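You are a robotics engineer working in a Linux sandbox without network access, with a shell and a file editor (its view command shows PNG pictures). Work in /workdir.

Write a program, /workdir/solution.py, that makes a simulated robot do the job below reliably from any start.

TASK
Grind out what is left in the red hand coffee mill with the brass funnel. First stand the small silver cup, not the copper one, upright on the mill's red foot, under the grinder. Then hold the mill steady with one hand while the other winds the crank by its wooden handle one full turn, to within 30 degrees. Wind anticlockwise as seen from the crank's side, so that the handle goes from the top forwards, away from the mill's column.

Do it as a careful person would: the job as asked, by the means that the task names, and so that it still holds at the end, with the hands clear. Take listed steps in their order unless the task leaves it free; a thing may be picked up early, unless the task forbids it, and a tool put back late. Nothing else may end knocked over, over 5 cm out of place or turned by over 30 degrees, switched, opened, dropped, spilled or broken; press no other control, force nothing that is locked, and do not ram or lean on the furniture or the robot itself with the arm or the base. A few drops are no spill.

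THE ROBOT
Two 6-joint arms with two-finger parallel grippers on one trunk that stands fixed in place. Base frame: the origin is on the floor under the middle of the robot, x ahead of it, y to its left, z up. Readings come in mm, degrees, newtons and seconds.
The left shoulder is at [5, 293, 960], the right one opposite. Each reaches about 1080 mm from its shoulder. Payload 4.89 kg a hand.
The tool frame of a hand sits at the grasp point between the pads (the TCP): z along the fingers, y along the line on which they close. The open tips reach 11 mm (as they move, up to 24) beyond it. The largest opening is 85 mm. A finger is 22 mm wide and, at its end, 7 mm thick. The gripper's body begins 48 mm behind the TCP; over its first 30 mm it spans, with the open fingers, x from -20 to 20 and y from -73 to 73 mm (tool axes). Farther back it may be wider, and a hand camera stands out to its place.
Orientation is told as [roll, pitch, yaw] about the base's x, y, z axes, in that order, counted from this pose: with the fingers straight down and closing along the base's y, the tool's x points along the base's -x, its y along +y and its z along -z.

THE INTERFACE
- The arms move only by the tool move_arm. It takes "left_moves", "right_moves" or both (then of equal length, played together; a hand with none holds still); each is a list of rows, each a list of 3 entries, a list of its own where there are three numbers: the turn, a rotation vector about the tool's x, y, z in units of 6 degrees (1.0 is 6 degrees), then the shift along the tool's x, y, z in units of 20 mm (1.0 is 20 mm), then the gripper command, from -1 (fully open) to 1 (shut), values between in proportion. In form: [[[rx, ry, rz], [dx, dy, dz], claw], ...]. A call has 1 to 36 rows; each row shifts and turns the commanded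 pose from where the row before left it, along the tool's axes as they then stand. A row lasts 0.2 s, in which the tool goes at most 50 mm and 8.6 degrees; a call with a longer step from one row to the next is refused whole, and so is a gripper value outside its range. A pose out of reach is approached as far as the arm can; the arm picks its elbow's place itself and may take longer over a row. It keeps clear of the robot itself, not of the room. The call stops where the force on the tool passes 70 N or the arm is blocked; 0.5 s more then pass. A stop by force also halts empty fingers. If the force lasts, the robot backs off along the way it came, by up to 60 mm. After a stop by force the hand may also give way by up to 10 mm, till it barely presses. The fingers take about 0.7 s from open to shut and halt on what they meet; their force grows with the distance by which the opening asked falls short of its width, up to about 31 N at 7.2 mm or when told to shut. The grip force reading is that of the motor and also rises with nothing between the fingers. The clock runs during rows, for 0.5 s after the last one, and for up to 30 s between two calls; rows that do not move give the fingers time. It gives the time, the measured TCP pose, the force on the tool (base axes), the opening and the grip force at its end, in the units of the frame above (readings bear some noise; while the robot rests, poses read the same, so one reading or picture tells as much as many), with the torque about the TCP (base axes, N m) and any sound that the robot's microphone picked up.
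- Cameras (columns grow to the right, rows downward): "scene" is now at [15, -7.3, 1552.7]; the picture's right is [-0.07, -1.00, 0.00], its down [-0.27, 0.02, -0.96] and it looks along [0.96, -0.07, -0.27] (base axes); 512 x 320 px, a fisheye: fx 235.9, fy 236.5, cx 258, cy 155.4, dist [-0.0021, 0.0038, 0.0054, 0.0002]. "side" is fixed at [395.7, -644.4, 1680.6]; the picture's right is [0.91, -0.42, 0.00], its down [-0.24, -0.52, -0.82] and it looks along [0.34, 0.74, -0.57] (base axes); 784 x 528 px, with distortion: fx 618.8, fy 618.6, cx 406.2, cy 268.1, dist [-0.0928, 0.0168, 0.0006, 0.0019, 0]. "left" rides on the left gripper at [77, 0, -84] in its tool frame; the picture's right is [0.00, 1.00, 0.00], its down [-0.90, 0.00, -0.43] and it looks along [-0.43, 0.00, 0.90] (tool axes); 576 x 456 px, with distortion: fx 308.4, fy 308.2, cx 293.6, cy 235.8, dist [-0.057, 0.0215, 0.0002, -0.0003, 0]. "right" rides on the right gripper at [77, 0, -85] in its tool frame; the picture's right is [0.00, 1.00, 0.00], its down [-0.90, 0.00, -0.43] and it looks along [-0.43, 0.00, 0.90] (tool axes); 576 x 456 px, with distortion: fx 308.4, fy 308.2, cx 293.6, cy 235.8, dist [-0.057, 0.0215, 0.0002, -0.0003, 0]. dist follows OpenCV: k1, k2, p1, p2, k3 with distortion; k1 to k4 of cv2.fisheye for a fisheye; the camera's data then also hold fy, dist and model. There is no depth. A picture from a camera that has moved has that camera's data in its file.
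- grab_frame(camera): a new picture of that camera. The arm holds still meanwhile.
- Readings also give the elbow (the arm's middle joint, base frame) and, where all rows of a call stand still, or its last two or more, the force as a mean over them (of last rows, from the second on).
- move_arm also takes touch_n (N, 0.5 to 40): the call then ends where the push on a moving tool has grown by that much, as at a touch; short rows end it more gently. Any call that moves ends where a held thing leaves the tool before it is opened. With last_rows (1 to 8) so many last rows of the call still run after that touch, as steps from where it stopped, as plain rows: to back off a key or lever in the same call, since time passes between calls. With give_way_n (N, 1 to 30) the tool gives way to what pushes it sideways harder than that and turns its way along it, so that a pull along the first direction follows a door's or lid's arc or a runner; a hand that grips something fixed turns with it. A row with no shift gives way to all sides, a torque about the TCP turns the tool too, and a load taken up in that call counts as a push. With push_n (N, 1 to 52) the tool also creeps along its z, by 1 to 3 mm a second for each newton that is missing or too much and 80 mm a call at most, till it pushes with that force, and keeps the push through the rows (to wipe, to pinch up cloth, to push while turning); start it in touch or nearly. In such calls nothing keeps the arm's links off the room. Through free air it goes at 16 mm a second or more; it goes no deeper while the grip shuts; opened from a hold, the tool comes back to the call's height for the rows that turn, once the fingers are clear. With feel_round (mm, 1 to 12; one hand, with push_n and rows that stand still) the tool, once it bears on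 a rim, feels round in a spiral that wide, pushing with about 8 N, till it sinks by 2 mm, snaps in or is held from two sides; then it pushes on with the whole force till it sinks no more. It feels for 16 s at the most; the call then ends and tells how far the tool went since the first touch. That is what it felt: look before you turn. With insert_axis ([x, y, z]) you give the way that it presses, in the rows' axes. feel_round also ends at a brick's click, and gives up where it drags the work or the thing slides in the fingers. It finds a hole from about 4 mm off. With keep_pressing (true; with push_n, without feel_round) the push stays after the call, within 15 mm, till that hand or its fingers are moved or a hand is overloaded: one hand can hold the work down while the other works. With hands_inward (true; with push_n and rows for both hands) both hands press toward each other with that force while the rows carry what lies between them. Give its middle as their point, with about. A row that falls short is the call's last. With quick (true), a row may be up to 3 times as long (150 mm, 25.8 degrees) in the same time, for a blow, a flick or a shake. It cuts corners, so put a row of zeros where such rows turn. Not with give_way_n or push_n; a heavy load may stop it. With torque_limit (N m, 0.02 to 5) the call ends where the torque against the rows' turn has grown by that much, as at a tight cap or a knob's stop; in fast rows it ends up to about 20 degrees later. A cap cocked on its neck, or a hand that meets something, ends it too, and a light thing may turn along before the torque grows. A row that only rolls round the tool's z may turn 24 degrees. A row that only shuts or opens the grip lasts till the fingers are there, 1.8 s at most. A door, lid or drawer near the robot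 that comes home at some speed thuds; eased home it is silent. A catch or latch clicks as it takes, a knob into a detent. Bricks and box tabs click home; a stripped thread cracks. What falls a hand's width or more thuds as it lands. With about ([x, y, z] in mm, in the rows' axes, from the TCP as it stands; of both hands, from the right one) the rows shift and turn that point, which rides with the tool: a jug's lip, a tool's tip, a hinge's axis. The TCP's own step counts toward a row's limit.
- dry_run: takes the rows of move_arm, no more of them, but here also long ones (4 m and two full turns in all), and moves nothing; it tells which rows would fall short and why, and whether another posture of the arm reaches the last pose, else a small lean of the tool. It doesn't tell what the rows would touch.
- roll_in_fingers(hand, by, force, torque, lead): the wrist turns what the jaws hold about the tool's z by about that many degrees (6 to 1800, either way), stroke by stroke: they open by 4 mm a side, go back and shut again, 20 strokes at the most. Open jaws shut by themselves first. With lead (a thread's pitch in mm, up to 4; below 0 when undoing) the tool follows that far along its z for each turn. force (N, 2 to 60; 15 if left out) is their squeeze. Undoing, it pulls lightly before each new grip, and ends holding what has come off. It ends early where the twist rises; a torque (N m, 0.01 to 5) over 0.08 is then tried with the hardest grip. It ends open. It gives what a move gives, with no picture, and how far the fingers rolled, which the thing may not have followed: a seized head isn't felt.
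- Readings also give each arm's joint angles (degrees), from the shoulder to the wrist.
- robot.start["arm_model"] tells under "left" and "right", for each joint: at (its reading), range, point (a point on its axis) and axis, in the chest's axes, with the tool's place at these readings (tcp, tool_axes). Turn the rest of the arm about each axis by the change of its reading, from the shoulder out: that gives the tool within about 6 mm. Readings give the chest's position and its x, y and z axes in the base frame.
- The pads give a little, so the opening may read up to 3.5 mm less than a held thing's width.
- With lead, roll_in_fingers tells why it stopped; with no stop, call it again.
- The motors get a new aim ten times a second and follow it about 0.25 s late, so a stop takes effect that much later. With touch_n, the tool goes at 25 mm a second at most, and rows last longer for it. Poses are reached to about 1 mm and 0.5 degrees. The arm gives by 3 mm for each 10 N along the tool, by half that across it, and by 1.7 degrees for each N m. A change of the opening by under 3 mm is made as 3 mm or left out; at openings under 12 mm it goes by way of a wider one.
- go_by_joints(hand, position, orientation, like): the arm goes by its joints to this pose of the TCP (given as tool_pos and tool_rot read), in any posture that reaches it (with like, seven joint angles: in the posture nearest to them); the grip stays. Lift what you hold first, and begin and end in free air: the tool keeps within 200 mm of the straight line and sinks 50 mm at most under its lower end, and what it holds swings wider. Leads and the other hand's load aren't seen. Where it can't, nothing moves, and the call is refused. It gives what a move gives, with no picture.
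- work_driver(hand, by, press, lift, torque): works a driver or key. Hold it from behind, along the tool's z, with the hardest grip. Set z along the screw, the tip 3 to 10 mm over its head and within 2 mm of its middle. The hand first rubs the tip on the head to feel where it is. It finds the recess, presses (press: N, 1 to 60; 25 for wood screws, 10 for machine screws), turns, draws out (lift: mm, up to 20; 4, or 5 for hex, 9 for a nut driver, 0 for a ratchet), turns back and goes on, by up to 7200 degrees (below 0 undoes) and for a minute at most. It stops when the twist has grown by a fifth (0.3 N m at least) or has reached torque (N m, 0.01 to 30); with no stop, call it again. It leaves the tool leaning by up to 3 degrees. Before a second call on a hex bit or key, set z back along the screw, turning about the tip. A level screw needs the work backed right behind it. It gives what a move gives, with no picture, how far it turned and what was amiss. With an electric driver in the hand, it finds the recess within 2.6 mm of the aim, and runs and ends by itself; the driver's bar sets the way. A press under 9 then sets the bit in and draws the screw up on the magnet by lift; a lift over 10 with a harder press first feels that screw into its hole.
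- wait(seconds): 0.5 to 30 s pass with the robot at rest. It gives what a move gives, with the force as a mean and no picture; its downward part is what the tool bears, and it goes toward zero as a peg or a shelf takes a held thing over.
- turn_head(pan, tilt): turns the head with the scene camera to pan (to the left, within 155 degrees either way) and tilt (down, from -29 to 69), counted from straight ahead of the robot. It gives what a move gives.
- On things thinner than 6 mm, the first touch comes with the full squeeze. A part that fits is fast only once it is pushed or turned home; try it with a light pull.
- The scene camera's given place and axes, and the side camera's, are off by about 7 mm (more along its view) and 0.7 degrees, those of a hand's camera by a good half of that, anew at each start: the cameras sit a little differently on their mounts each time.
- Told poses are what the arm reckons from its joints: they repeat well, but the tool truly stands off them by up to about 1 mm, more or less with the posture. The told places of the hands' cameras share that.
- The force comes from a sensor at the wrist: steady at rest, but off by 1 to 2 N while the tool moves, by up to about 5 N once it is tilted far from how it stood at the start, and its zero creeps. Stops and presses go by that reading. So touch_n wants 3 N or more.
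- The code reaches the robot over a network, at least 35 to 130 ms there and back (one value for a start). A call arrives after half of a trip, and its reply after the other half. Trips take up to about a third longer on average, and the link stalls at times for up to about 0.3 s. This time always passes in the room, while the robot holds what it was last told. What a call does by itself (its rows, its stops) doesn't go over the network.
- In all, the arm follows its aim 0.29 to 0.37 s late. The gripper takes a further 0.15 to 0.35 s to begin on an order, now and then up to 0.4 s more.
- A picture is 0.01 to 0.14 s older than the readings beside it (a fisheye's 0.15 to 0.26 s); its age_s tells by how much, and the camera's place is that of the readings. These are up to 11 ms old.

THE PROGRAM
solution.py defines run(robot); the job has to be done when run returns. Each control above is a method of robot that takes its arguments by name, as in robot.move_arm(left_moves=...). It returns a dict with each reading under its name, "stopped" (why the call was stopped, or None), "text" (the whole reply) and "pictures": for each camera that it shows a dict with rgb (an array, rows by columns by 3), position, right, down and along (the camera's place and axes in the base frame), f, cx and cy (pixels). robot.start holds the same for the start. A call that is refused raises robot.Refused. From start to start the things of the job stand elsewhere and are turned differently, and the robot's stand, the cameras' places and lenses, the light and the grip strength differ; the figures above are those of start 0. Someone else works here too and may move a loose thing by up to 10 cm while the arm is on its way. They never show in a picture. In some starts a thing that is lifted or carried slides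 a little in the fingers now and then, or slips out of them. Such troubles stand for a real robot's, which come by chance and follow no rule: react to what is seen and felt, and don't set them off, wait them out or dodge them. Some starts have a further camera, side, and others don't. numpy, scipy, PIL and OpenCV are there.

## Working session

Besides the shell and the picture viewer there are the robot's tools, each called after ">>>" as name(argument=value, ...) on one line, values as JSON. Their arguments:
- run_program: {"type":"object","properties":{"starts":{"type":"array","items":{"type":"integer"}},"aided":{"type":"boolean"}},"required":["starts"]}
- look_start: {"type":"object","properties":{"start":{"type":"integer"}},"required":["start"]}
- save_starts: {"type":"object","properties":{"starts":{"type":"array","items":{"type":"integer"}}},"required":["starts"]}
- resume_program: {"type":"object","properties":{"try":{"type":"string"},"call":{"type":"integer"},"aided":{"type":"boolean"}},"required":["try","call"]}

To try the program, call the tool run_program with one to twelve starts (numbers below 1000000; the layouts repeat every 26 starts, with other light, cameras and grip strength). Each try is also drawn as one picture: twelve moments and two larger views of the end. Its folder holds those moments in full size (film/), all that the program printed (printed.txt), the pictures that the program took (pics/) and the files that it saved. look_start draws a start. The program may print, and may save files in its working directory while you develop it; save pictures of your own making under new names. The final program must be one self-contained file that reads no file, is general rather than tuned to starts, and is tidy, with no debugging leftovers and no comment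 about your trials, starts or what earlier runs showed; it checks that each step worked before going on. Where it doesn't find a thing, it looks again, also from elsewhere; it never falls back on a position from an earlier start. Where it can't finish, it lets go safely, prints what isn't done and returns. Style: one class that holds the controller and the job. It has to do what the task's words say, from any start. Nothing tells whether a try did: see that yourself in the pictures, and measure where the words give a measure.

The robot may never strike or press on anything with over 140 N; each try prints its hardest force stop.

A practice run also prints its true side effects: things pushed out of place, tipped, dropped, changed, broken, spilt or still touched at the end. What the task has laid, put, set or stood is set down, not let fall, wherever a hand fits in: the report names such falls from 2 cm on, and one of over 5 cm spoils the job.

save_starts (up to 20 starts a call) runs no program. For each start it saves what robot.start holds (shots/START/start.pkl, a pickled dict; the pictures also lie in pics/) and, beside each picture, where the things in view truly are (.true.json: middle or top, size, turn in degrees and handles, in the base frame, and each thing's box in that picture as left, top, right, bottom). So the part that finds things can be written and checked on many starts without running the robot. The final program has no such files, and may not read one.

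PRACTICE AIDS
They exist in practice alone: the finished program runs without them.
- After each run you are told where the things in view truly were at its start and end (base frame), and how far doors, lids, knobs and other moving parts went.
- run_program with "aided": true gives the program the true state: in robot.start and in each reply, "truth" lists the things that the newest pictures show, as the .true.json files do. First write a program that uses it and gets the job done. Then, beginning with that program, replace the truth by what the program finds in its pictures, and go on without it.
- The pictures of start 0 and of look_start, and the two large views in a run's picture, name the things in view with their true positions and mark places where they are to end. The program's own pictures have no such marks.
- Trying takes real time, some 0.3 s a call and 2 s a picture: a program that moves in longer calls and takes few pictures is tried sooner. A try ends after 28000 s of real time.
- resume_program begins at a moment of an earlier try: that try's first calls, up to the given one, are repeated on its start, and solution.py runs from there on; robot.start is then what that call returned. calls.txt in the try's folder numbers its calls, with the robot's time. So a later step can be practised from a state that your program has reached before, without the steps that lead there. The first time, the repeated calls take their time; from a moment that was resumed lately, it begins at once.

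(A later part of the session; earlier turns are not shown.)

```bash
cd /workdir; ls; wc -l src/*.py; cat src/0_head.py
```

```text
data
dev
mont.py
pics
runs
shots
solution.py
src
start0
tab.py
v
  313 src/0_head.py
  261 src/1_sight.py
  101 src/2_plan.py
  181 src/3_control.py
  176 src/4_see.py
  250 src/5_plans.py
  207 src/6_act.py
 1489 total
"""Stand the silver cup under the coffee mill, steady the mill and wind its crank once round.

Lengths are in mm and angles in degrees (joint angles in radians).  The mill's own frame stands
on the worktop under the spout, with x along the crank's axle and y toward the column.
"""
import functools
import itertools

import cv2
import numpy as np
from scipy import ndimage, optimize, sparse, stats
from scipy.sparse import csgraph
from scipy.spatial.transform import Rotation

HANDS = ("left", "right")
OTHER = {"left": "right", "right": "left"}
UP = np.array([0.0, 0.0, 1.0])
ROUNDS, ROUNDS_TO_TIDY = 8, 2

# The left arm; the right one is its mirror image.
MIRROR = np.array([1.0, -1.0, 1.0])
ARM_BASE = np.array([60.0, 420.0, 960.0])
UPPER_ARM, FOREARM, WRIST_ASIDE, WRIST, TOOL = 425.0, 392.0, 134.0, 100.0, 242.0
JOINT_LOW = np.radians([-120, -85, 14, -58, 18, -168])
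JOINT_HIGH = np.radians([120, 100, 156, 262, 162, 168])
JOINT_REACH = np.array([700.0, 700.0, 500.0, 300.0, 250.0, 100.0])
PARKED = np.radians([-15, -25, 85, 70, 90, 0])
TOOL_DOWN = np.diag([-1.0, 1.0, -1.0])
OPEN = 85.0
LENS_PLACE, LENS_TILT = np.array([77.0, 0.0, -84.5]), 25.5

# The kitchen: a worktop of standard height with wall cupboards over its rear half.
WORKTOP, WORKTOP_DEPTH, EDGE_THICKNESS = 915.0, 635.0, 38.0
CUPBOARD_ABOVE, CUPBOARD_BEHIND, TALLEST = 520.0, 250.0, 430.0
CELL, MAP_FROM, MAP_TO = 10.0, np.array([-100.0, -650.0, 0.0]), np.array([650.0, 850.0, 560.0])

# Where the survey looks from: the hand, how far left of the mill, the aim (depth, left), the roll, high or low.
SURVEY = [("left", 600, (150, 380), 0, 0), ("left", 430, (170, 400), 70, 1), ("left", 300, (130, 200), 0, 0),
          ("left", 170, (170, 120), -70, 1), ("left", 20, (150, 80), 0, 0), ("right", -400, (150, -180), 0, 0),
          ("right", -230, (170, -200), 70, 1), ("right", -120, (130, -80), 0, 0), ("right", 0, (170, -40), -70, 1),
          ("right", 150, (200, -20), 0, 1)]

# The mill and the cup, with heights counted from the worktop.
FOOT_TOP, AXLE, THROW, HANDLE_GRIP = 14.0, 157.0, 75.0, 127.0
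CARRY, PUSH_OPENING, USUAL_LEEWAY, MOST_LEEWAY = 11.0, 34.0, 20.0, 32.0
HANDLE_WIDTH, REGRIP, NOTCH, DRAW_BACK = 22.5, 56.0, 15.0, 65.0
COLUMN_Y, FUNNEL_TOP, FUNNEL_WALL = 80.0, 275.0, 55.0
MASS_Y, DRAG_WEIGHTS = 20.0, np.array([1, 1, 1.85])
CUP_RADIUS, CUP_BASE_RADIUS, CUP_HEIGHT, RIM_HEIGHT = 40.0, 34.5, 60.0, 61.0


def turn(axis, degrees):
    """Rotation matrices about the axis 'x', 'y' or 'z'."""
    angle = np.radians(np.asarray(degrees, float))
    vectors = angle.reshape(-1, 1) * np.eye(3)["xyz".index(axis)]
    return Rotation.from_rotvec(vectors).as_matrix().reshape(angle.shape + (3, 3))


def pointing(azimuth, pitch, roll=0.0):
    """Tool axes with the fingers along an azimuth and pitched down; unrolled, the camera is underneath."""
    return turn("z", azimuth) @ turn("y", np.subtract(pitch, 90.0)) @ TOOL_DOWN @ turn("z", roll)


def heading(azimuth):
    """Level unit vectors."""
    angle = np.radians(azimuth)
    return np.stack([np.cos(angle), np.sin(angle), 0 * angle], -1)


def bearing(vector):
    return np.degrees(np.arctan2(vector[..., 1], vector[..., 0]))


def wrap(degrees):
    return (degrees + 180.0) % 360.0 - 180.0


def length(vectors):
    return np.sqrt((vectors * vectors).sum(-1))


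def forward(hand, joints):
    """Link directions and points of an arm, and its tool pose, for any array of joint angles."""
    q1, q2, q3, q4, q5, q6 = (joints[..., i, None] for i in range(6))
    out = np.concatenate([np.cos(q1), -np.sin(q1), 0 * q1], -1)
    axle = np.concatenate([np.sin(q1), np.cos(q1), 0 * q1], -1)
    upper = np.sin(q2) * out + np.cos(q2) * UP
    fore = np.sin(q2 + q3) * out + np.cos(q2 + q3) * UP
    dip = q2 + q3 - q4
    link = np.cos(dip) * out - np.sin(dip) * UP
    below = -np.sin(dip) * out - np.cos(dip) * UP
    tool_z = np.sin(q5) * below - np.cos(q5) * axle
    tool_x = -np.cos(q6) * link - np.sin(q6) * (np.sin(q5) * axle + np.cos(q5) * below)
    elbow = ARM_BASE + UPPER_ARM * upper
    wrist = elbow + FOREARM * fore
    centre = wrist - WRIST_ASIDE * axle + WRIST * link
    arm = dict(base=ARM_BASE + 0 * out, axle=axle, upper=upper, fore=fore, link=link, elbow=elbow, wrist=wrist,
               centre=centre, place=centre + TOOL * tool_z, x=tool_x, z=tool_z)
    if hand == "right":
        arm = {name: value * MIRROR for name, value in arm.items()}
    arm["axes"] = np.stack([arm["x"], np.cross(arm["z"], arm["x"]), arm["z"]], -1)
    return arm


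def inverse(hand, place, axes):
    """Joint angles for any array of tool poses; the elbow is straight where a pose is out of reach."""
    mirror = MIRROR if hand == "right" else 1.0
    place, tool_x, tool_z = np.broadcast_arrays(place * mirror, axes[..., 0] * mirror, axes[..., 2] * mirror)
    centre = place - TOOL * tool_z - ARM_BASE
    radius = np.maximum(length(centre[..., :2]), WRIST_ASIDE)
    q1 = -np.arctan2(centre[..., 1], centre[..., 0]) - np.arcsin(WRIST_ASIDE / radius)
    out = np.stack([np.cos(q1), -np.sin(q1), 0 * q1], -1)
    axle = np.stack([np.sin(q1), np.cos(q1), 0 * q1], -1)
    q5 = np.arccos(np.clip(-(tool_z * axle).sum(-1), -1, 1))
    dip = np.arctan2(-(tool_z * out).sum(-1), -tool_z[..., 2])
    link = np.cos(dip)[..., None] * out - np.sin(dip)[..., None] * UP
    q6 = np.arctan2(-(tool_x * np.cross(link, tool_z)).sum(-1), -(tool_x * link).sum(-1))
    wrist = centre - WRIST * link
    ahead, above = (wrist * out).sum(-1), wrist[..., 2]
    bend = (ahead ** 2 + above ** 2 - UPPER_ARM ** 2 - FOREARM ** 2) / (2 * UPPER_ARM * FOREARM)
    q3 = np.arccos(np.clip(bend, -1, 1))
    q2 = np.arctan2(ahead, above) - np.arctan2(FOREARM * np.sin(q3), UPPER_ARM + FOREARM * np.cos(q3))
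    q4 = (q2 + q3 - dip + 1.35) % (2 * np.pi) - 1.35
    return np.stack([q1, q2, q3, q4, q5, q6], -1)


def tip_advance(width):
    """How much farther the fingertips reach at this opening than when fully open."""
    return np.sqrt(57.2 ** 2 - (width / 2 - 4.9) ** 2) - 43.1


def gripper_balls(width):
    """Balls (x, y, z, radius) that cover the gripper in its tool frame: twelve pads' and two fingers' first."""
    half, ahead, shut = width / 2, tip_advance(width), 1 - width / OPEN
    balls = [(x, side * (half + 6), z + ahead, 7) for side in (1, -1) for x in (-5, 5) for z in (5, -7, -19)]
    balls += [(0, side * (half + 10), ahead - 35, 13) for side in (1, -1)]
    for side in (1, -1):
        knuckle = np.array([0, side * (half + 20), ahead - 43, 14])
        driver = np.array([0, side * (58 - 10 * shut), 23 * shut - 84, 14])
        balls += [knuckle, (knuckle + driver) / 2, driver]
        balls += [(x, side * (half - 2 + 8 * shut), ahead - 49, 11) for x in (-9, 9)]
        balls += [(0, side * 15, -69, 21), (0, side * 22, -90, 22)]
        balls += [(-42, side * 7, z, 17) for z in (-94, -110)]
    balls += [(80, 0, -99, 19), (52, 0, -113, 10)]
    balls += [(0, 0, -z, 42) for z in (120, 148, 176, 204, 232, 260)]
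    return np.array(balls, float)


def arm_balls(hand, joints, width):
    """Centres and radii of balls that cover a whole arm: the gripper's 40 first, then back to the base."""
    arm, gripper = forward(hand, joints), gripper_balls(width)
    axle = arm["axle"]
    links = [(arm["centre"] - s * arm["link"], 44) for s in (40, 78, 114)]
    links += [(arm["wrist"] - s * axle, 44) for s in (95, 55, 20, -12)]
    links += [(arm["elbow"] - 7 * axle + s * arm["fore"], 44) for s in np.linspace(350, 60, 7)]
    links += [(arm["elbow"] - s * axle, 62) for s in (20, 85, 150)]
    links += [(arm["base"] - 138 * axle + s * arm["upper"], 56) for s in np.linspace(365, 65, 6)]
    links += [(arm["base"] - s * axle, 65) for s in (150, 75, 0)] + [(arm["base"] - 90 * UP, 70)]
    on_tool = arm["place"][..., None, :] + gripper[:, :3] @ np.swapaxes(arm["axes"], -1, -2)
    centres = np.concatenate([on_tool, np.stack([centre for centre, _ in links], -2)], -2)
    return centres.astype(np.float32), np.array([*gripper[:, 3], *(r for _, r in links)], np.float32)


def ball_gap(centres, radii, others, other_radii):
    """The smallest gap between two sets of balls."""
    squares = ((centres ** 2).sum(-1)[..., :, None] + (others ** 2).sum(-1)[..., None, :]
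               - 2 * centres @ np.swapaxes(others, -1, -2))
    return (np.sqrt(np.maximum(squares, 0)) - radii[:, None] - other_radii).min((-1, -2))


def outside(*excesses):
    """Signed distance from a solid, given how far a point exceeds each of its bounds."""
    beyond = np.sqrt(sum(np.maximum(excess, 0) ** 2 for excess in excesses))
    return beyond + np.minimum(np.maximum.reduce(excesses), 0)


def from_segment(u, v, start, end):
    """Distance of the points (u, v) from a segment in their plane."""
    du, dv = end[0] - start[0], end[1] - start[1]
    share = np.clip(((u - start[0]) * du + (v - start[1]) * dv) / (du * du + dv * dv), 0, 1)
    return np.hypot(u - start[0] - share * du, v - start[1] - share * dv)


def mill_distance(points, crank, handle=True):
    """Distance from the mill of points in its frame; crank is an angle, or None for its whole sweep."""
    x, y, z = points[..., 0], points[..., 1], points[..., 2]
    round_spout, round_axle = np.hypot(x, y), np.hypot(y, z - AXLE)
    parts = [outside(outside(abs(x) - 50, abs(y - 7.5) - 67.5) - 25, z - FOOT_TOP),
             outside(outside(abs(x) - 22, abs(y - COLUMN_Y) - 10) - 8, z - 189),
             outside(abs(x) - 22, abs(y - 50) - 20, abs(z - 169) - 16),
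             outside(round_axle - 40, abs(x) - 35),
             outside(round_axle - 7, abs(x - 60) - 26),
             outside(round_spout - 16, abs(z - 155) - 49),
             from_segment(round_spout, z, (18, 194), (FUNNEL_WALL, 235)) - 4,
             from_segment(round_spout, z, (FUNNEL_WALL, 235), (FUNNEL_WALL, FUNNEL_TOP - 4)) - 5]
    if crank is None:
        parts.append(outside(round_axle - THROW - 12, abs(x - 110) - 37))
    else:
        crank = np.asarray(crank)[..., None] if np.ndim(crank) else crank
        tip = (-THROW * np.sin(np.radians(crank)), AXLE + THROW * np.cos(np.radians(crank)))
        parts.append(outside(from_segment(y, z, (0, AXLE), tip) - 7, abs(x - 79) - 6))
        if handle:
            parts.append(outside(np.hypot(y - tip[0], z - tip[1]) - 12, abs(x - 115) - 32))
    return np.minimum.reduce(parts)


def ring(radius, count=20):
    angle = np.linspace(0, 2 * np.pi, count, endpoint=False)
    return radius * np.stack([np.cos(angle), np.sin(angle)], -1)


def upright(outlines):
    """Corner points of a convex solid from level outlines, given as (points, height)."""
    return np.vstack([np.column_stack([points, np.full(len(points), height)]) for points, height in outlines])


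def rounded_box(half_x, y_from, y_to, z_from, z_to, corner):
    arc = ring(corner, 16)
    middle, half = np.array([0, (y_from + y_to) / 2]), np.array([half_x, (y_to - y_from) / 2]) - corner
    outline = np.vstack([middle + half * sign + arc[(arc * sign >= -1e-9).all(1)]
                         for sign in np.array([(1, 1), (1, -1), (-1, 1), (-1, -1)])])
    return upright([(outline, z_from), (outline, z_to)])


def along_axle(radius, x_from, x_to, z=AXLE):
    return upright([(ring(radius), x_from), (ring(radius), x_to)])[:, [2, 0, 1]] + [0, 0, z]


# Convex pieces of the things as the cameras see them.
RED_BODY = [rounded_box(75, -85, 100, 0, FOOT_TOP, 25), rounded_box(30, 62, 98, FOOT_TOP, 187, 9),
            rounded_box(20, 30, 70, 155, 183, 2), along_axle(39, -35, 35), upright([(ring(15), 107), (ring(15), 130)])]
FUNNEL = upright([(ring(22), 195), (ring(57, 32), 235), (ring(60, 32), FUNNEL_TOP)])
SHAFT = along_axle(5, 35, 75)
CRANK_ARM = rounded_box(5, -6, 6, AXLE - 3, AXLE + THROW + 3, 3) + [78, 0, 0]
HANDLE = along_axle(11.3, 83, 146, AXLE + THROW)
MILL_MARKS = np.vstack([upright([(ring(48, 8), 245), (ring(52, 8), 270)]),
                        rounded_box(66, -76, 91, FOOT_TOP, FOOT_TOP, 20)[:20:2],
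                        [(x, 88, z) for x in (-20, 20) for z in (50, 90, 130, 175)]])
MILL_BOUNDS = np.vstack([RED_BODY[0][20::2], [(x, y, FOOT_TOP) for x in (-75, 75) for y in (-15, 30)],
                         [(0, -85, FOOT_TOP), (0, 100, FOOT_TOP), (0, 100, 180)], FUNNEL[-32::4]])
SPHERE = upright([(ring(np.cos(angle), 10), np.sin(angle)) for angle in np.linspace(-1.3, 1.3, 5)])
CUP = upright([(ring(CUP_BASE_RADIUS, 32), 0), (ring(CUP_RADIUS, 32), CUP_HEIGHT)])


def project(view, points):
    """Pixels of points in a picture; points that the camera cannot see land far outside it."""
    offset = points - view["position"]
    x, y, z = offset @ view["right"], offset @ view["down"], offset @ view["along"]
    k = view["dist"]
    if view["model"] == "fisheye":
        radius = np.hypot(x, y) + 1e-9
        angle = np.arctan2(radius, z)
        square = angle ** 2
        scale = angle * (1 + square * (k[0] + square * (k[1] + square * (k[2] + square * k[3])))) / radius
        u, v = x * scale, y * scale
    else:
        z = np.maximum(z, 1e-2 * np.hypot(x, y) + 1e-6)
        x, y = x / z, y / z
        square = np.minimum(x * x + y * y, 2.5)
        scale = 1 + square * (k[0] + square * (k[1] + square * k[4]))
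        u = x * scale + 2 * k[2] * x * y + k[3] * (square + 2 * x * x)
        v = y * scale + 2 * k[3] * x * y + k[2] * (square + 2 * y * y)
    return np.stack([view["cx"] + view["f"] * u, view["cy"] + view["fy"] * v], -1)


def remounted(view, error):
    """A view whose camera is shifted (mm) and turned (degrees) from where it was told, along its own axes."""
    position, axes = view["told"]
    right, down, along = Rotation.from_rotvec(error[3:], degrees=True).as_matrix().T @ axes
    return dict(view, position=position + error[:3] @ axes, right=right, down=down, along=along)


def sample(image, pixels, fill=0.0):
    """Values of an image at any array of pixels."""
    flat = np.clip(pixels.reshape(-1, 2), -9999, 9999).astype(np.float32)
    padded = np.vstack([flat, np.zeros((-len(flat) % 1024, 2), np.float32)]).reshape(-1, 1024, 2)
    values = cv2.remap(image, padded, None, cv2.INTER_LINEAR, borderValue=(fill,) * 4)
    return values.reshape((-1,) + image.shape[2:])[:len(flat)].reshape(pixels.shape[:-1] + image.shape[2:])


def blur(image, sigma):
    return cv2.GaussianBlur(np.asarray(image, np.float32), (0, 0), sigma)


def ramp(values, low, high):
    return np.clip((values - low) / (high - low), 0, 1)


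def grow(mask, radius):
    disc = cv2.getStructuringElement(cv2.MORPH_ELLIPSE, (2 * radius + 1,) * 2)
    return cv2.dilate(mask.astype(np.uint8), disc) > 0


def silhouette(view, solids, box=None, fine=1):
    """How much of each pixel (of a box: left, top, right, bottom) the convex solids cover."""
    left, top, right, bottom = box or (0, 0, *view["rgb"].shape[1::-1])
    image = np.zeros(((bottom - top) * fine, (right - left) * fine), np.uint8)
    for solid in solids:
        pixels = (np.clip(project(view, solid), -3000, 3000) - (left, top) + 0.5) * fine - 0.5
        cv2.fillConvexPoly(image, cv2.convexHull(np.round(pixels * 16).astype(np.int32)), 255, shift=4)
    return cv2.resize(image, (right - left, bottom - top), interpolation=cv2.INTER_AREA).astype(np.float32) / 255


def placed(points, pose):
    """Points of the mill's frame in the base frame, for any array of poses (x, y, yaw)."""
    x_axis, y_axis = heading(pose[..., 2]), heading(pose[..., 2] + 90)
    return pose * [1, 1, 0] + points[..., :1] * x_axis + points[..., 1:2] * y_axis + (points[..., 2:] + WORKTOP) * UP


def cranked(points, angle):
    """Points of the crank when it is wound by an angle."""
    return (points - AXLE * UP) @ turn("x", angle).T + AXLE * UP
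```

```bash
cd /workdir; cat src/3_control.py src/6_act.py
```

```text
class Trouble(Exception):
    """A step did not work."""


class MillJob:
    """The robot's controller and the job that it does."""

    def __init__(self, robot):
        self.robot = robot
        self.now = robot.start
        self.aim = {hand: self.pose(hand) for hand in HANDS}
        self.opening = dict.fromkeys(HANDS, OPEN)
        self.way_out = dict.fromkeys(HANDS)
        self.mounts = {camera: np.zeros(6) for camera in (*HANDS, "scene")}
        self.stone = {}
        self.corner = self.counter_axes = self.clutter = None
        self.mill = self.home = self.cup = None
        self.crank, self.leeway, self.spread, self.least_fit = 0.0, 6.0, 1.0, 0.35
        self.mishaps = []

    # ---- Readings and moves

    def pose(self, hand):
        axes = Rotation.from_euler("xyz", self.now[hand + "_tool_rot"], degrees=True).as_matrix() @ TOOL_DOWN
        return np.array(self.now[hand + "_tool_pos"], float), axes

    def joints(self, hand):
        return inverse(hand, *self.pose(hand))

    def width(self, hand):
        return float(np.clip(self.now[hand + "_width"], 0, OPEN))

    def force(self, hand):
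        return np.array(self.now[hand + "_contact_force"], float)

    def move(self, hand, poses, step=20.0, swing=6.0, loaded=False, **options):
        """Take a hand through poses, by at most step mm and swing degrees a row; False if it was stopped."""
        rows, claw = [], 1 - 2 * self.opening[hand] / OPEN
        place, axes = self.aim[hand]
        for goal, goal_axes in poses:
            spin = Rotation.from_matrix(axes.T @ goal_axes).as_rotvec(degrees=True)
            count = int(max(length(goal - place) / step, length(spin) / swing)) + 1
            for _ in range(count):
                rows.append([(spin / count / 6).tolist(), (axes.T @ (goal - place) / count / 20).tolist(), claw])
                axes = axes @ Rotation.from_rotvec(spin / count, degrees=True).as_matrix()
            place = goal
        for first in range(0, len(rows), 36):
            self.now = self.robot.move_arm(**{hand + "_moves": rows[first:first + 36]}, **options)
            if self.now["stopped"] or "out of reach" in self.now["text"]:
                self.aim[hand] = self.pose(hand)
                return False
        self.aim[hand] = (place, axes) if loaded else self.pose(hand)
        return True

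    def grip(self, hand, opening):
        """Drive the fingers to an opening; returns the width at which they come to rest."""
        if opening != self.opening[hand] or abs(self.width(hand) - opening) > 4:
            self.opening[hand] = opening
            self.now = self.robot.move_arm(**{hand + "_moves": [[[0, 0, 0], [0, 0, 0], 1 - 2 * opening / OPEN]]})
        return self.width(hand)

    def travel(self, hand, goal):
        """Take an empty hand to the given joint angles, round whatever is in its way."""
        for _ in range(3):
            way = route(self.joints(hand), goal, lambda joints: self.slack(hand, joints), JOINT_REACH, 350)
            if way is None:
                break
            if all(self.sweep(hand, start, end) for start, end in zip(way, way[1:])):
                return
        raise Trouble(f"the {hand} arm found no free way")

    def sweep(self, hand, start, end):
        """Move an arm straight by its joints, slowly where there is little room."""
        joints = between(start, end, 60)
        arm = forward(hand, joints)
        pace = 15 + 25 * ramp(ndimage.minimum_filter1d(self.slack(hand, joints), 9), 10, 80)
        rows = np.maximum(length(np.diff(arm["place"], axis=0)) / pace[1:], np.degrees(length(end - start)) / 59 / 8)
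        passed = np.concatenate([[0], np.cumsum(rows + 1e-6)])
        shares = np.interp(np.linspace(0, passed[-1], int(passed[-1]) + 2), passed, np.linspace(0, 1, 60))
        arm = forward(hand, start + shares[1:, None] * (end - start))
        return self.move(hand, zip(arm["place"], arm["axes"]), step=45, swing=8.4)

    def park(self, *hands):
        for hand in hands:
            if abs(self.joints(hand) - PARKED).max() > 0.03:
                self.travel(hand, PARKED)

    def reach(self, hand, places, axes, touch):
        """Feel the way through some places with open fingers, and note it for going back."""
        self.way_out[hand] = self.opening[hand], []
        for place in places:
            start = self.pose(hand)[0]
            arrived = self.move(hand, [(place, axes)], step=10, touch_n=touch)
            self.way_out[hand][1].insert(0, start - self.pose(hand)[0])
            if not arrived:
                raise Trouble(f"the {hand} hand met something on its way")

    def release(self, hand):
        """Open a hand and draw it back from what it held, step by step as it came."""
        if self.way_out[hand] is not None:
            opening, steps = self.way_out[hand]
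            self.way_out[hand] = None
            self.grip(hand, opening)
            place, axes = self.aim[hand]
            self.move(hand, [(place + offset, axes) for offset in np.cumsum(steps, 0)], step=10)

    # ---- Room to move

    def on_counter(self, points):
        """Points as depth behind the worktop's edge, distance to the left of the mill and height."""
        return (points - self.corner) @ self.counter_axes

    def off_counter(self, points):
        return self.corner + points @ self.counter_axes.T

    def in_mill(self, points, mill=None):
        mill = self.mill if mill is None else mill
        offset, cos, sin = points - mill * [1, 1, 0], np.cos(np.radians(mill[..., 2])), np.sin(np.radians(mill[..., 2]))
        x, y, z = np.moveaxis(offset, -1, 0)
        return np.stack([x * cos + y * sin, y * cos - x * sin, z - WORKTOP], -1)

    def cup_distance(self, points):
        offset = points - self.cup
        return outside(length(offset[..., :2]) - CUP_RADIUS, offset[..., 2] - CUP_HEIGHT)

    def room_distance(self, points):
        """Distance of points from the furniture, the things on the worktop and the robot's mast."""
        from_mast = length(points[..., :2])
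        if self.corner is None:
            return np.minimum.reduce([from_mast - 110, 640 - from_mast, points[..., 2] - 1000])
        local = self.on_counter(points)
        depth, aside, height = np.moveaxis(local, -1, 0)
        if self.clutter is None:
            things = outside(20 - depth, height - TALLEST)
        else:
            cells = np.moveaxis((local - MAP_FROM) / CELL, -1, 0)
            things = ndimage.map_coordinates(self.clutter, cells, order=1, mode="nearest")
            things = things + np.maximum(MAP_FROM[0] - depth, 0)
        known = np.maximum(750 - abs(aside - 100), 780 - from_mast)
        cupboard = outside(CUPBOARD_BEHIND - depth, CUPBOARD_ABOVE - height)
        return np.minimum.reduce([from_mast - 110, things, known, cupboard])

    def slack(self, hand, joints, width=None, other=None, crank="now", mill=None, touch=False, handle=True, cup=True):
        """By how much an arm clears everything, beyond the margins that it should keep, in each posture.

        other is the other arm's (joints, width), or False to leave it out; with touch the pads may meet the mill.
        """
        centres, radii = arm_balls(hand, joints, self.width(hand) if width is None else width)
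        moving, sizes = centres[..., :-4, :], radii[:-4]
        on_hand = np.arange(len(sizes)) < 40
        gaps = [self.room_distance(moving) - sizes - np.where(on_hand, 6, 15),
                (moving[..., 2] - WORKTOP - sizes - np.where(on_hand, 5, 15))[..., :-6]]
        if self.mill is not None:
            margins = np.where(on_hand, 3.0, 15.0)
            margins[:14] = -40 if touch else 0
            angle = self.crank if isinstance(crank, str) else crank
            gaps.append(mill_distance(self.in_mill(moving, mill), angle, handle) - sizes - margins)
        if cup and self.cup is not None:
            gaps.append(self.cup_distance(moving) - sizes - 4)
        gaps = [gap.min(-1) for gap in gaps]
        gaps.append(ball_gap(centres[..., :34, :], radii[:34], centres[..., 44:, :], radii[44:]) - 23)
        gaps.append(np.minimum(joints - JOINT_LOW, JOINT_HIGH - joints).min(-1) * 600)
        if other is not False:
            other = other or (self.joints(OTHER[hand]), self.width(OTHER[hand]))
            gaps.append(ball_gap(centres, radii, *arm_balls(OTHER[hand], *other)) - 22)
        return np.minimum.reduce(gaps)

    # ---- Looking

    def look(self, camera):
        """A new picture, with the camera's mounting error taken out and the robot's own arms masked."""
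        view = dict(self.robot.grab_frame(camera=camera)["pictures"][camera], camera=camera)
        view["told"] = np.array(view["position"], float), np.array([view[k] for k in ("right", "down", "along")], float)
        view = remounted(view, self.mounts[camera])
        centres, radii = map(np.concatenate, zip(*(arm_balls(h, self.joints(h), self.width(h)) for h in HANDS)))
        ahead = (centres - view["position"]) @ view["along"] > radii
        balls = centres[ahead, None] + (radii[ahead, None, None] + 3) * SPHERE
        view["seen"] = 1 - silhouette(view, balls)
        return view

    # ---- The cup

    def cup_on_foot(self):
        return self.cup[2] > WORKTOP + FOOT_TOP / 2

    def cup_in_place(self):
        return self.cup is not None and self.cup_on_foot() and length(self.cup - self.spot()) < self.leeway

    def fetch_cup(self, hand, pitch, pick, put, stand):
        """Pick the cup up, carry it low over the worktop and stand it on the foot, as far in as the hand can go."""
        self.park(OTHER[hand])
        self.grip(hand, OPEN)
        way, axes = self.cup_way(self.cup, pick, pitch)
        self.travel(hand, inverse(hand, way[0], axes))
        self.look_for_cup(hand)
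        states = self.carry_route(hand, pitch, pick, put, stand)
        if states is None:
            raise Trouble("there is no free way for the cup")
        way, axes = self.cup_way(self.cup, pick, pitch)
        self.reach(hand, way[1:], axes, 5)
        if not 70 < self.grip(hand, 66.0) < 83:
            raise Trouble("the cup is not between the fingers")
        try:
            if not self.move(hand, zip(*self.cup_grip(self.carried(states), states[:, 2], pitch)), touch_n=4.5):
                raise Trouble("the cup slipped or caught on its way")
        finally:
            self.set_down(hand, pitch)
        self.cup = stand
        self.look_for_cup(hand)

    def set_down(self, hand, pitch):
        """Lower the cup, if it is held, until it stands; then draw the open hand back."""
        place, axes = self.pose(hand)
        if self.width(hand) > 70:
            self.move(hand, [(place * [1, 1, 0] + (WORKTOP + 30) * UP, axes)], step=2, touch_n=4)
        way, _ = self.cup_way(place, bearing(axes[:, 2]), pitch)
        self.way_out[hand] = OPEN, np.diff(way[::-1], axis=0)
        self.release(hand)

    def push_cup(self, hand, way, axes):
        """Slide the cup along the foot with two fingertips until it is under the spout."""
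        self.park(OTHER[hand])
        self.grip(hand, PUSH_OPENING)
        self.travel(hand, inverse(hand, way[0], axes))
        self.reach(hand, way[1:], axes, 7)
        self.cup = self.spot()
        self.release(hand)
        self.grip(hand, OPEN)
        for pitch in (45.0, 36.0, 55.0):
            way, look = self.cup_way(self.cup - 46 * heading(bearing(axes[:, 2])), bearing(axes[:, 2]), pitch)
            if self.slack(hand, inverse(hand, way[0], look)) > 0:
                self.travel(hand, inverse(hand, way[0], look))
                return self.look_for_cup(hand)
        raise Trouble("the cup has to be looked at from farther off")

    def place_cup(self):
        """Bring the cup under the spout; each go at it on the foot makes do with a little less exactness."""
        if self.cup is None:
            self.spread = 2.4 - self.spread
            raise Trouble("the silver cup is not in sight")
        for _ in range(6):
            if self.cup_in_place():
                self.leeway = max(self.leeway, USUAL_LEEWAY)
                return
            push = None
            if self.cup_on_foot():
                push, self.leeway = self.plan_push(), min(self.leeway + 4, MOST_LEEWAY)
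            carry = None if push else self.plan_cup()
            if push:
                self.push_cup(*push)
            elif carry:
                self.fetch_cup(*carry)
            elif not self.cup_on_foot():
                break
        raise Trouble("no hand can bring the cup under the grinder")

    # ---- The mill

    def approach(self, hand, place, axes, opening):
        """Bring open fingers round a part of the mill, at the end straight along the tool."""
        self.grip(hand, opening)
        self.travel(hand, inverse(hand, place - DRAW_BACK * axes[:, 2], axes))
        self.look_for_mill(hand)
        self.reach(hand, [place], axes, 8)

    def clamp(self, hand, width):
        """Shut the fingers on a part of the mill and let the hand settle where it neither pushes nor pulls."""
        self.grip(hand, 0.0)
        for _ in range(3):
            if length(self.pose(hand)[0] - self.aim[hand][0]) > 1:
                self.move(hand, [self.pose(hand)], loaded=True)
        self.check_hold(hand, width)

    def check_hold(self, hand, width):
        if abs(self.width(hand) - width) > 4.5:
            raise Trouble(f"the {hand} hand has no hold on the mill")

    def drag_mill(self, plan):
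        """Slide the mill over the worktop, so slowly that it does not judder and shake its crank or the cup along."""
        if plan is None:
            raise Trouble("the mill cannot be slid to where it is needed")
        _, hand, (place, axes, opening, width, *_), mills = plan
        self.park(OTHER[hand])
        self.approach(hand, *self.from_mill(place, axes), opening)
        self.clamp(hand, width)
        self.home = self.mill if self.home is None else self.home
        for part in np.split(mills, len(mills) // 2):
            moved = self.move(hand, zip(*self.from_mill(place, axes, part)), step=1.1, swing=0.45, loaded=True)
            self.mill = part[-1]
            self.cup = self.spot()
            self.way_out[hand] = opening, [-DRAW_BACK * self.pose(hand)[1][:, 2]]
            self.note('      want', self.mill)
            if not moved or length(self.force(hand)[:2]) > 40:
                raise Trouble("the mill caught on something")
            self.check_hold(hand, width)
        goal, axes = self.aim[hand]
        self.move(hand, [(goal + (goal - self.pose(hand)[0]) * [1, 1, 0], axes)], step=1.6)
        self.release(hand)

    def stroke(self, hand, states, held):
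        """Turn the crank through some states with its handle gripped, giving way wherever the crank does not go."""
        self.clamp(hand, HANDLE_WIDTH)
        shift = np.zeros(3)
        for start, end in zip(states, states[1:]):
            poses = [self.from_mill(*handle_grip(*state)) for state in between(start, end, 4)[1:]]
            moved = self.move(hand, [(place + shift, axes) for place, axes in poses], loaded=True)
            place, axes = self.pose(hand)
            self.way_out[hand] = REGRIP, [-DRAW_BACK * axes[:, 2]]
            _, y, z = self.in_mill(place + 6 * axes[:, 2])
            self.crank += wrap(np.degrees(np.arctan2(-y, z - AXLE)) - self.crank)
            if not moved:
                raise Trouble("the crank stuck or its handle slipped")
            self.check_hold(hand, HANDLE_WIDTH)
            self.check_hold(OTHER[hand], held)
            forwards = turn("z", self.mill[2]) @ turn("x", self.crank) @ [0, -1, 0]
            strain = place - self.aim[hand][0]
            shift += 0.5 * (strain - (strain @ forwards) * forwards)

    def grind(self, plan):
        """Hold the mill with one hand and wind what is left of the turn with the other."""
        self.note(plan)
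        _, holder, (place, axes, opening, width, _), steps = plan
        winder = OTHER[holder]
        self.park(winder)
        self.approach(holder, *self.from_mill(place, axes), opening)
        self.clamp(holder, width)
        for kind, group in itertools.groupby(steps, key=lambda step: step[0]):
            states = [state for _, state in group]
            if kind == 0:
                self.stroke(winder, states, width)
            elif kind == 1:
                poses = [self.from_mill(*handle_grip(*state)) for state in states]
                if self.way_out[winder] is None:
                    self.approach(winder, *poses[0], REGRIP)
                self.grip(winder, REGRIP)
                moved = len(poses) == 1 or self.move(winder, poses[1:], touch_n=12)
                self.way_out[winder] = REGRIP, [-DRAW_BACK * self.pose(winder)[1][:, 2]]
                if not moved:
                    raise Trouble("the open hand met something at the handle")
            else:
                self.release(winder)
        self.release(holder)

    # ---- The job

    def wound(self):
        return abs(self.crank - 360) < 15

    def at_home(self):
        return self.home is None or length((self.mill - self.home)[:2]) < 20 and abs(wrap(self.mill[2] - self.home[2])) < 12

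    def left_to_do(self):
        steps = {"the silver cup does not stand under the grinder": self.cup_in_place(),
                 "the crank has not been wound one full turn": self.wound(),
                 "the mill is not back in its place": self.at_home()}
        return [text for text, done in steps.items() if not done]

    def next_steps(self, giving_up):
        """Do as much of the job as can be done on the strength of one survey."""
        if not giving_up:
            self.place_cup()
        if not (giving_up or self.wound()):
            plan = self.plan_grinding(self.mill)
            if plan is None:
                self.drag_mill(self.plan_workplace((55, 75, 100, 135, 185), 12) or self.plan_workplace((27, 35, 45), 4))
            else:
                self.grind(plan)
        elif not self.at_home():
            self.drag_mill(self.plan_drag(self.home))

    def work(self):
        """Survey and do what is left, round after round, until a survey shows the job done."""
        for count in range(ROUNDS + ROUNDS_TO_TIDY):
            try:
                self.take_stock()
                if not self.left_to_do() or count >= ROUNDS and self.at_home():
                    break
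                self.next_steps(count >= ROUNDS)
            except (Trouble, self.robot.Refused) as trouble:
                print("Trouble:", trouble)
                self.note('TROUBLE', trouble)
                self.mishaps += [(hand, self.pose(hand)[1][:, 2]) for hand in HANDS if self.way_out[hand]]
                for hand in HANDS:
                    self.release(hand)
        for text in self.left_to_do():
            print("Not done:", text)
```

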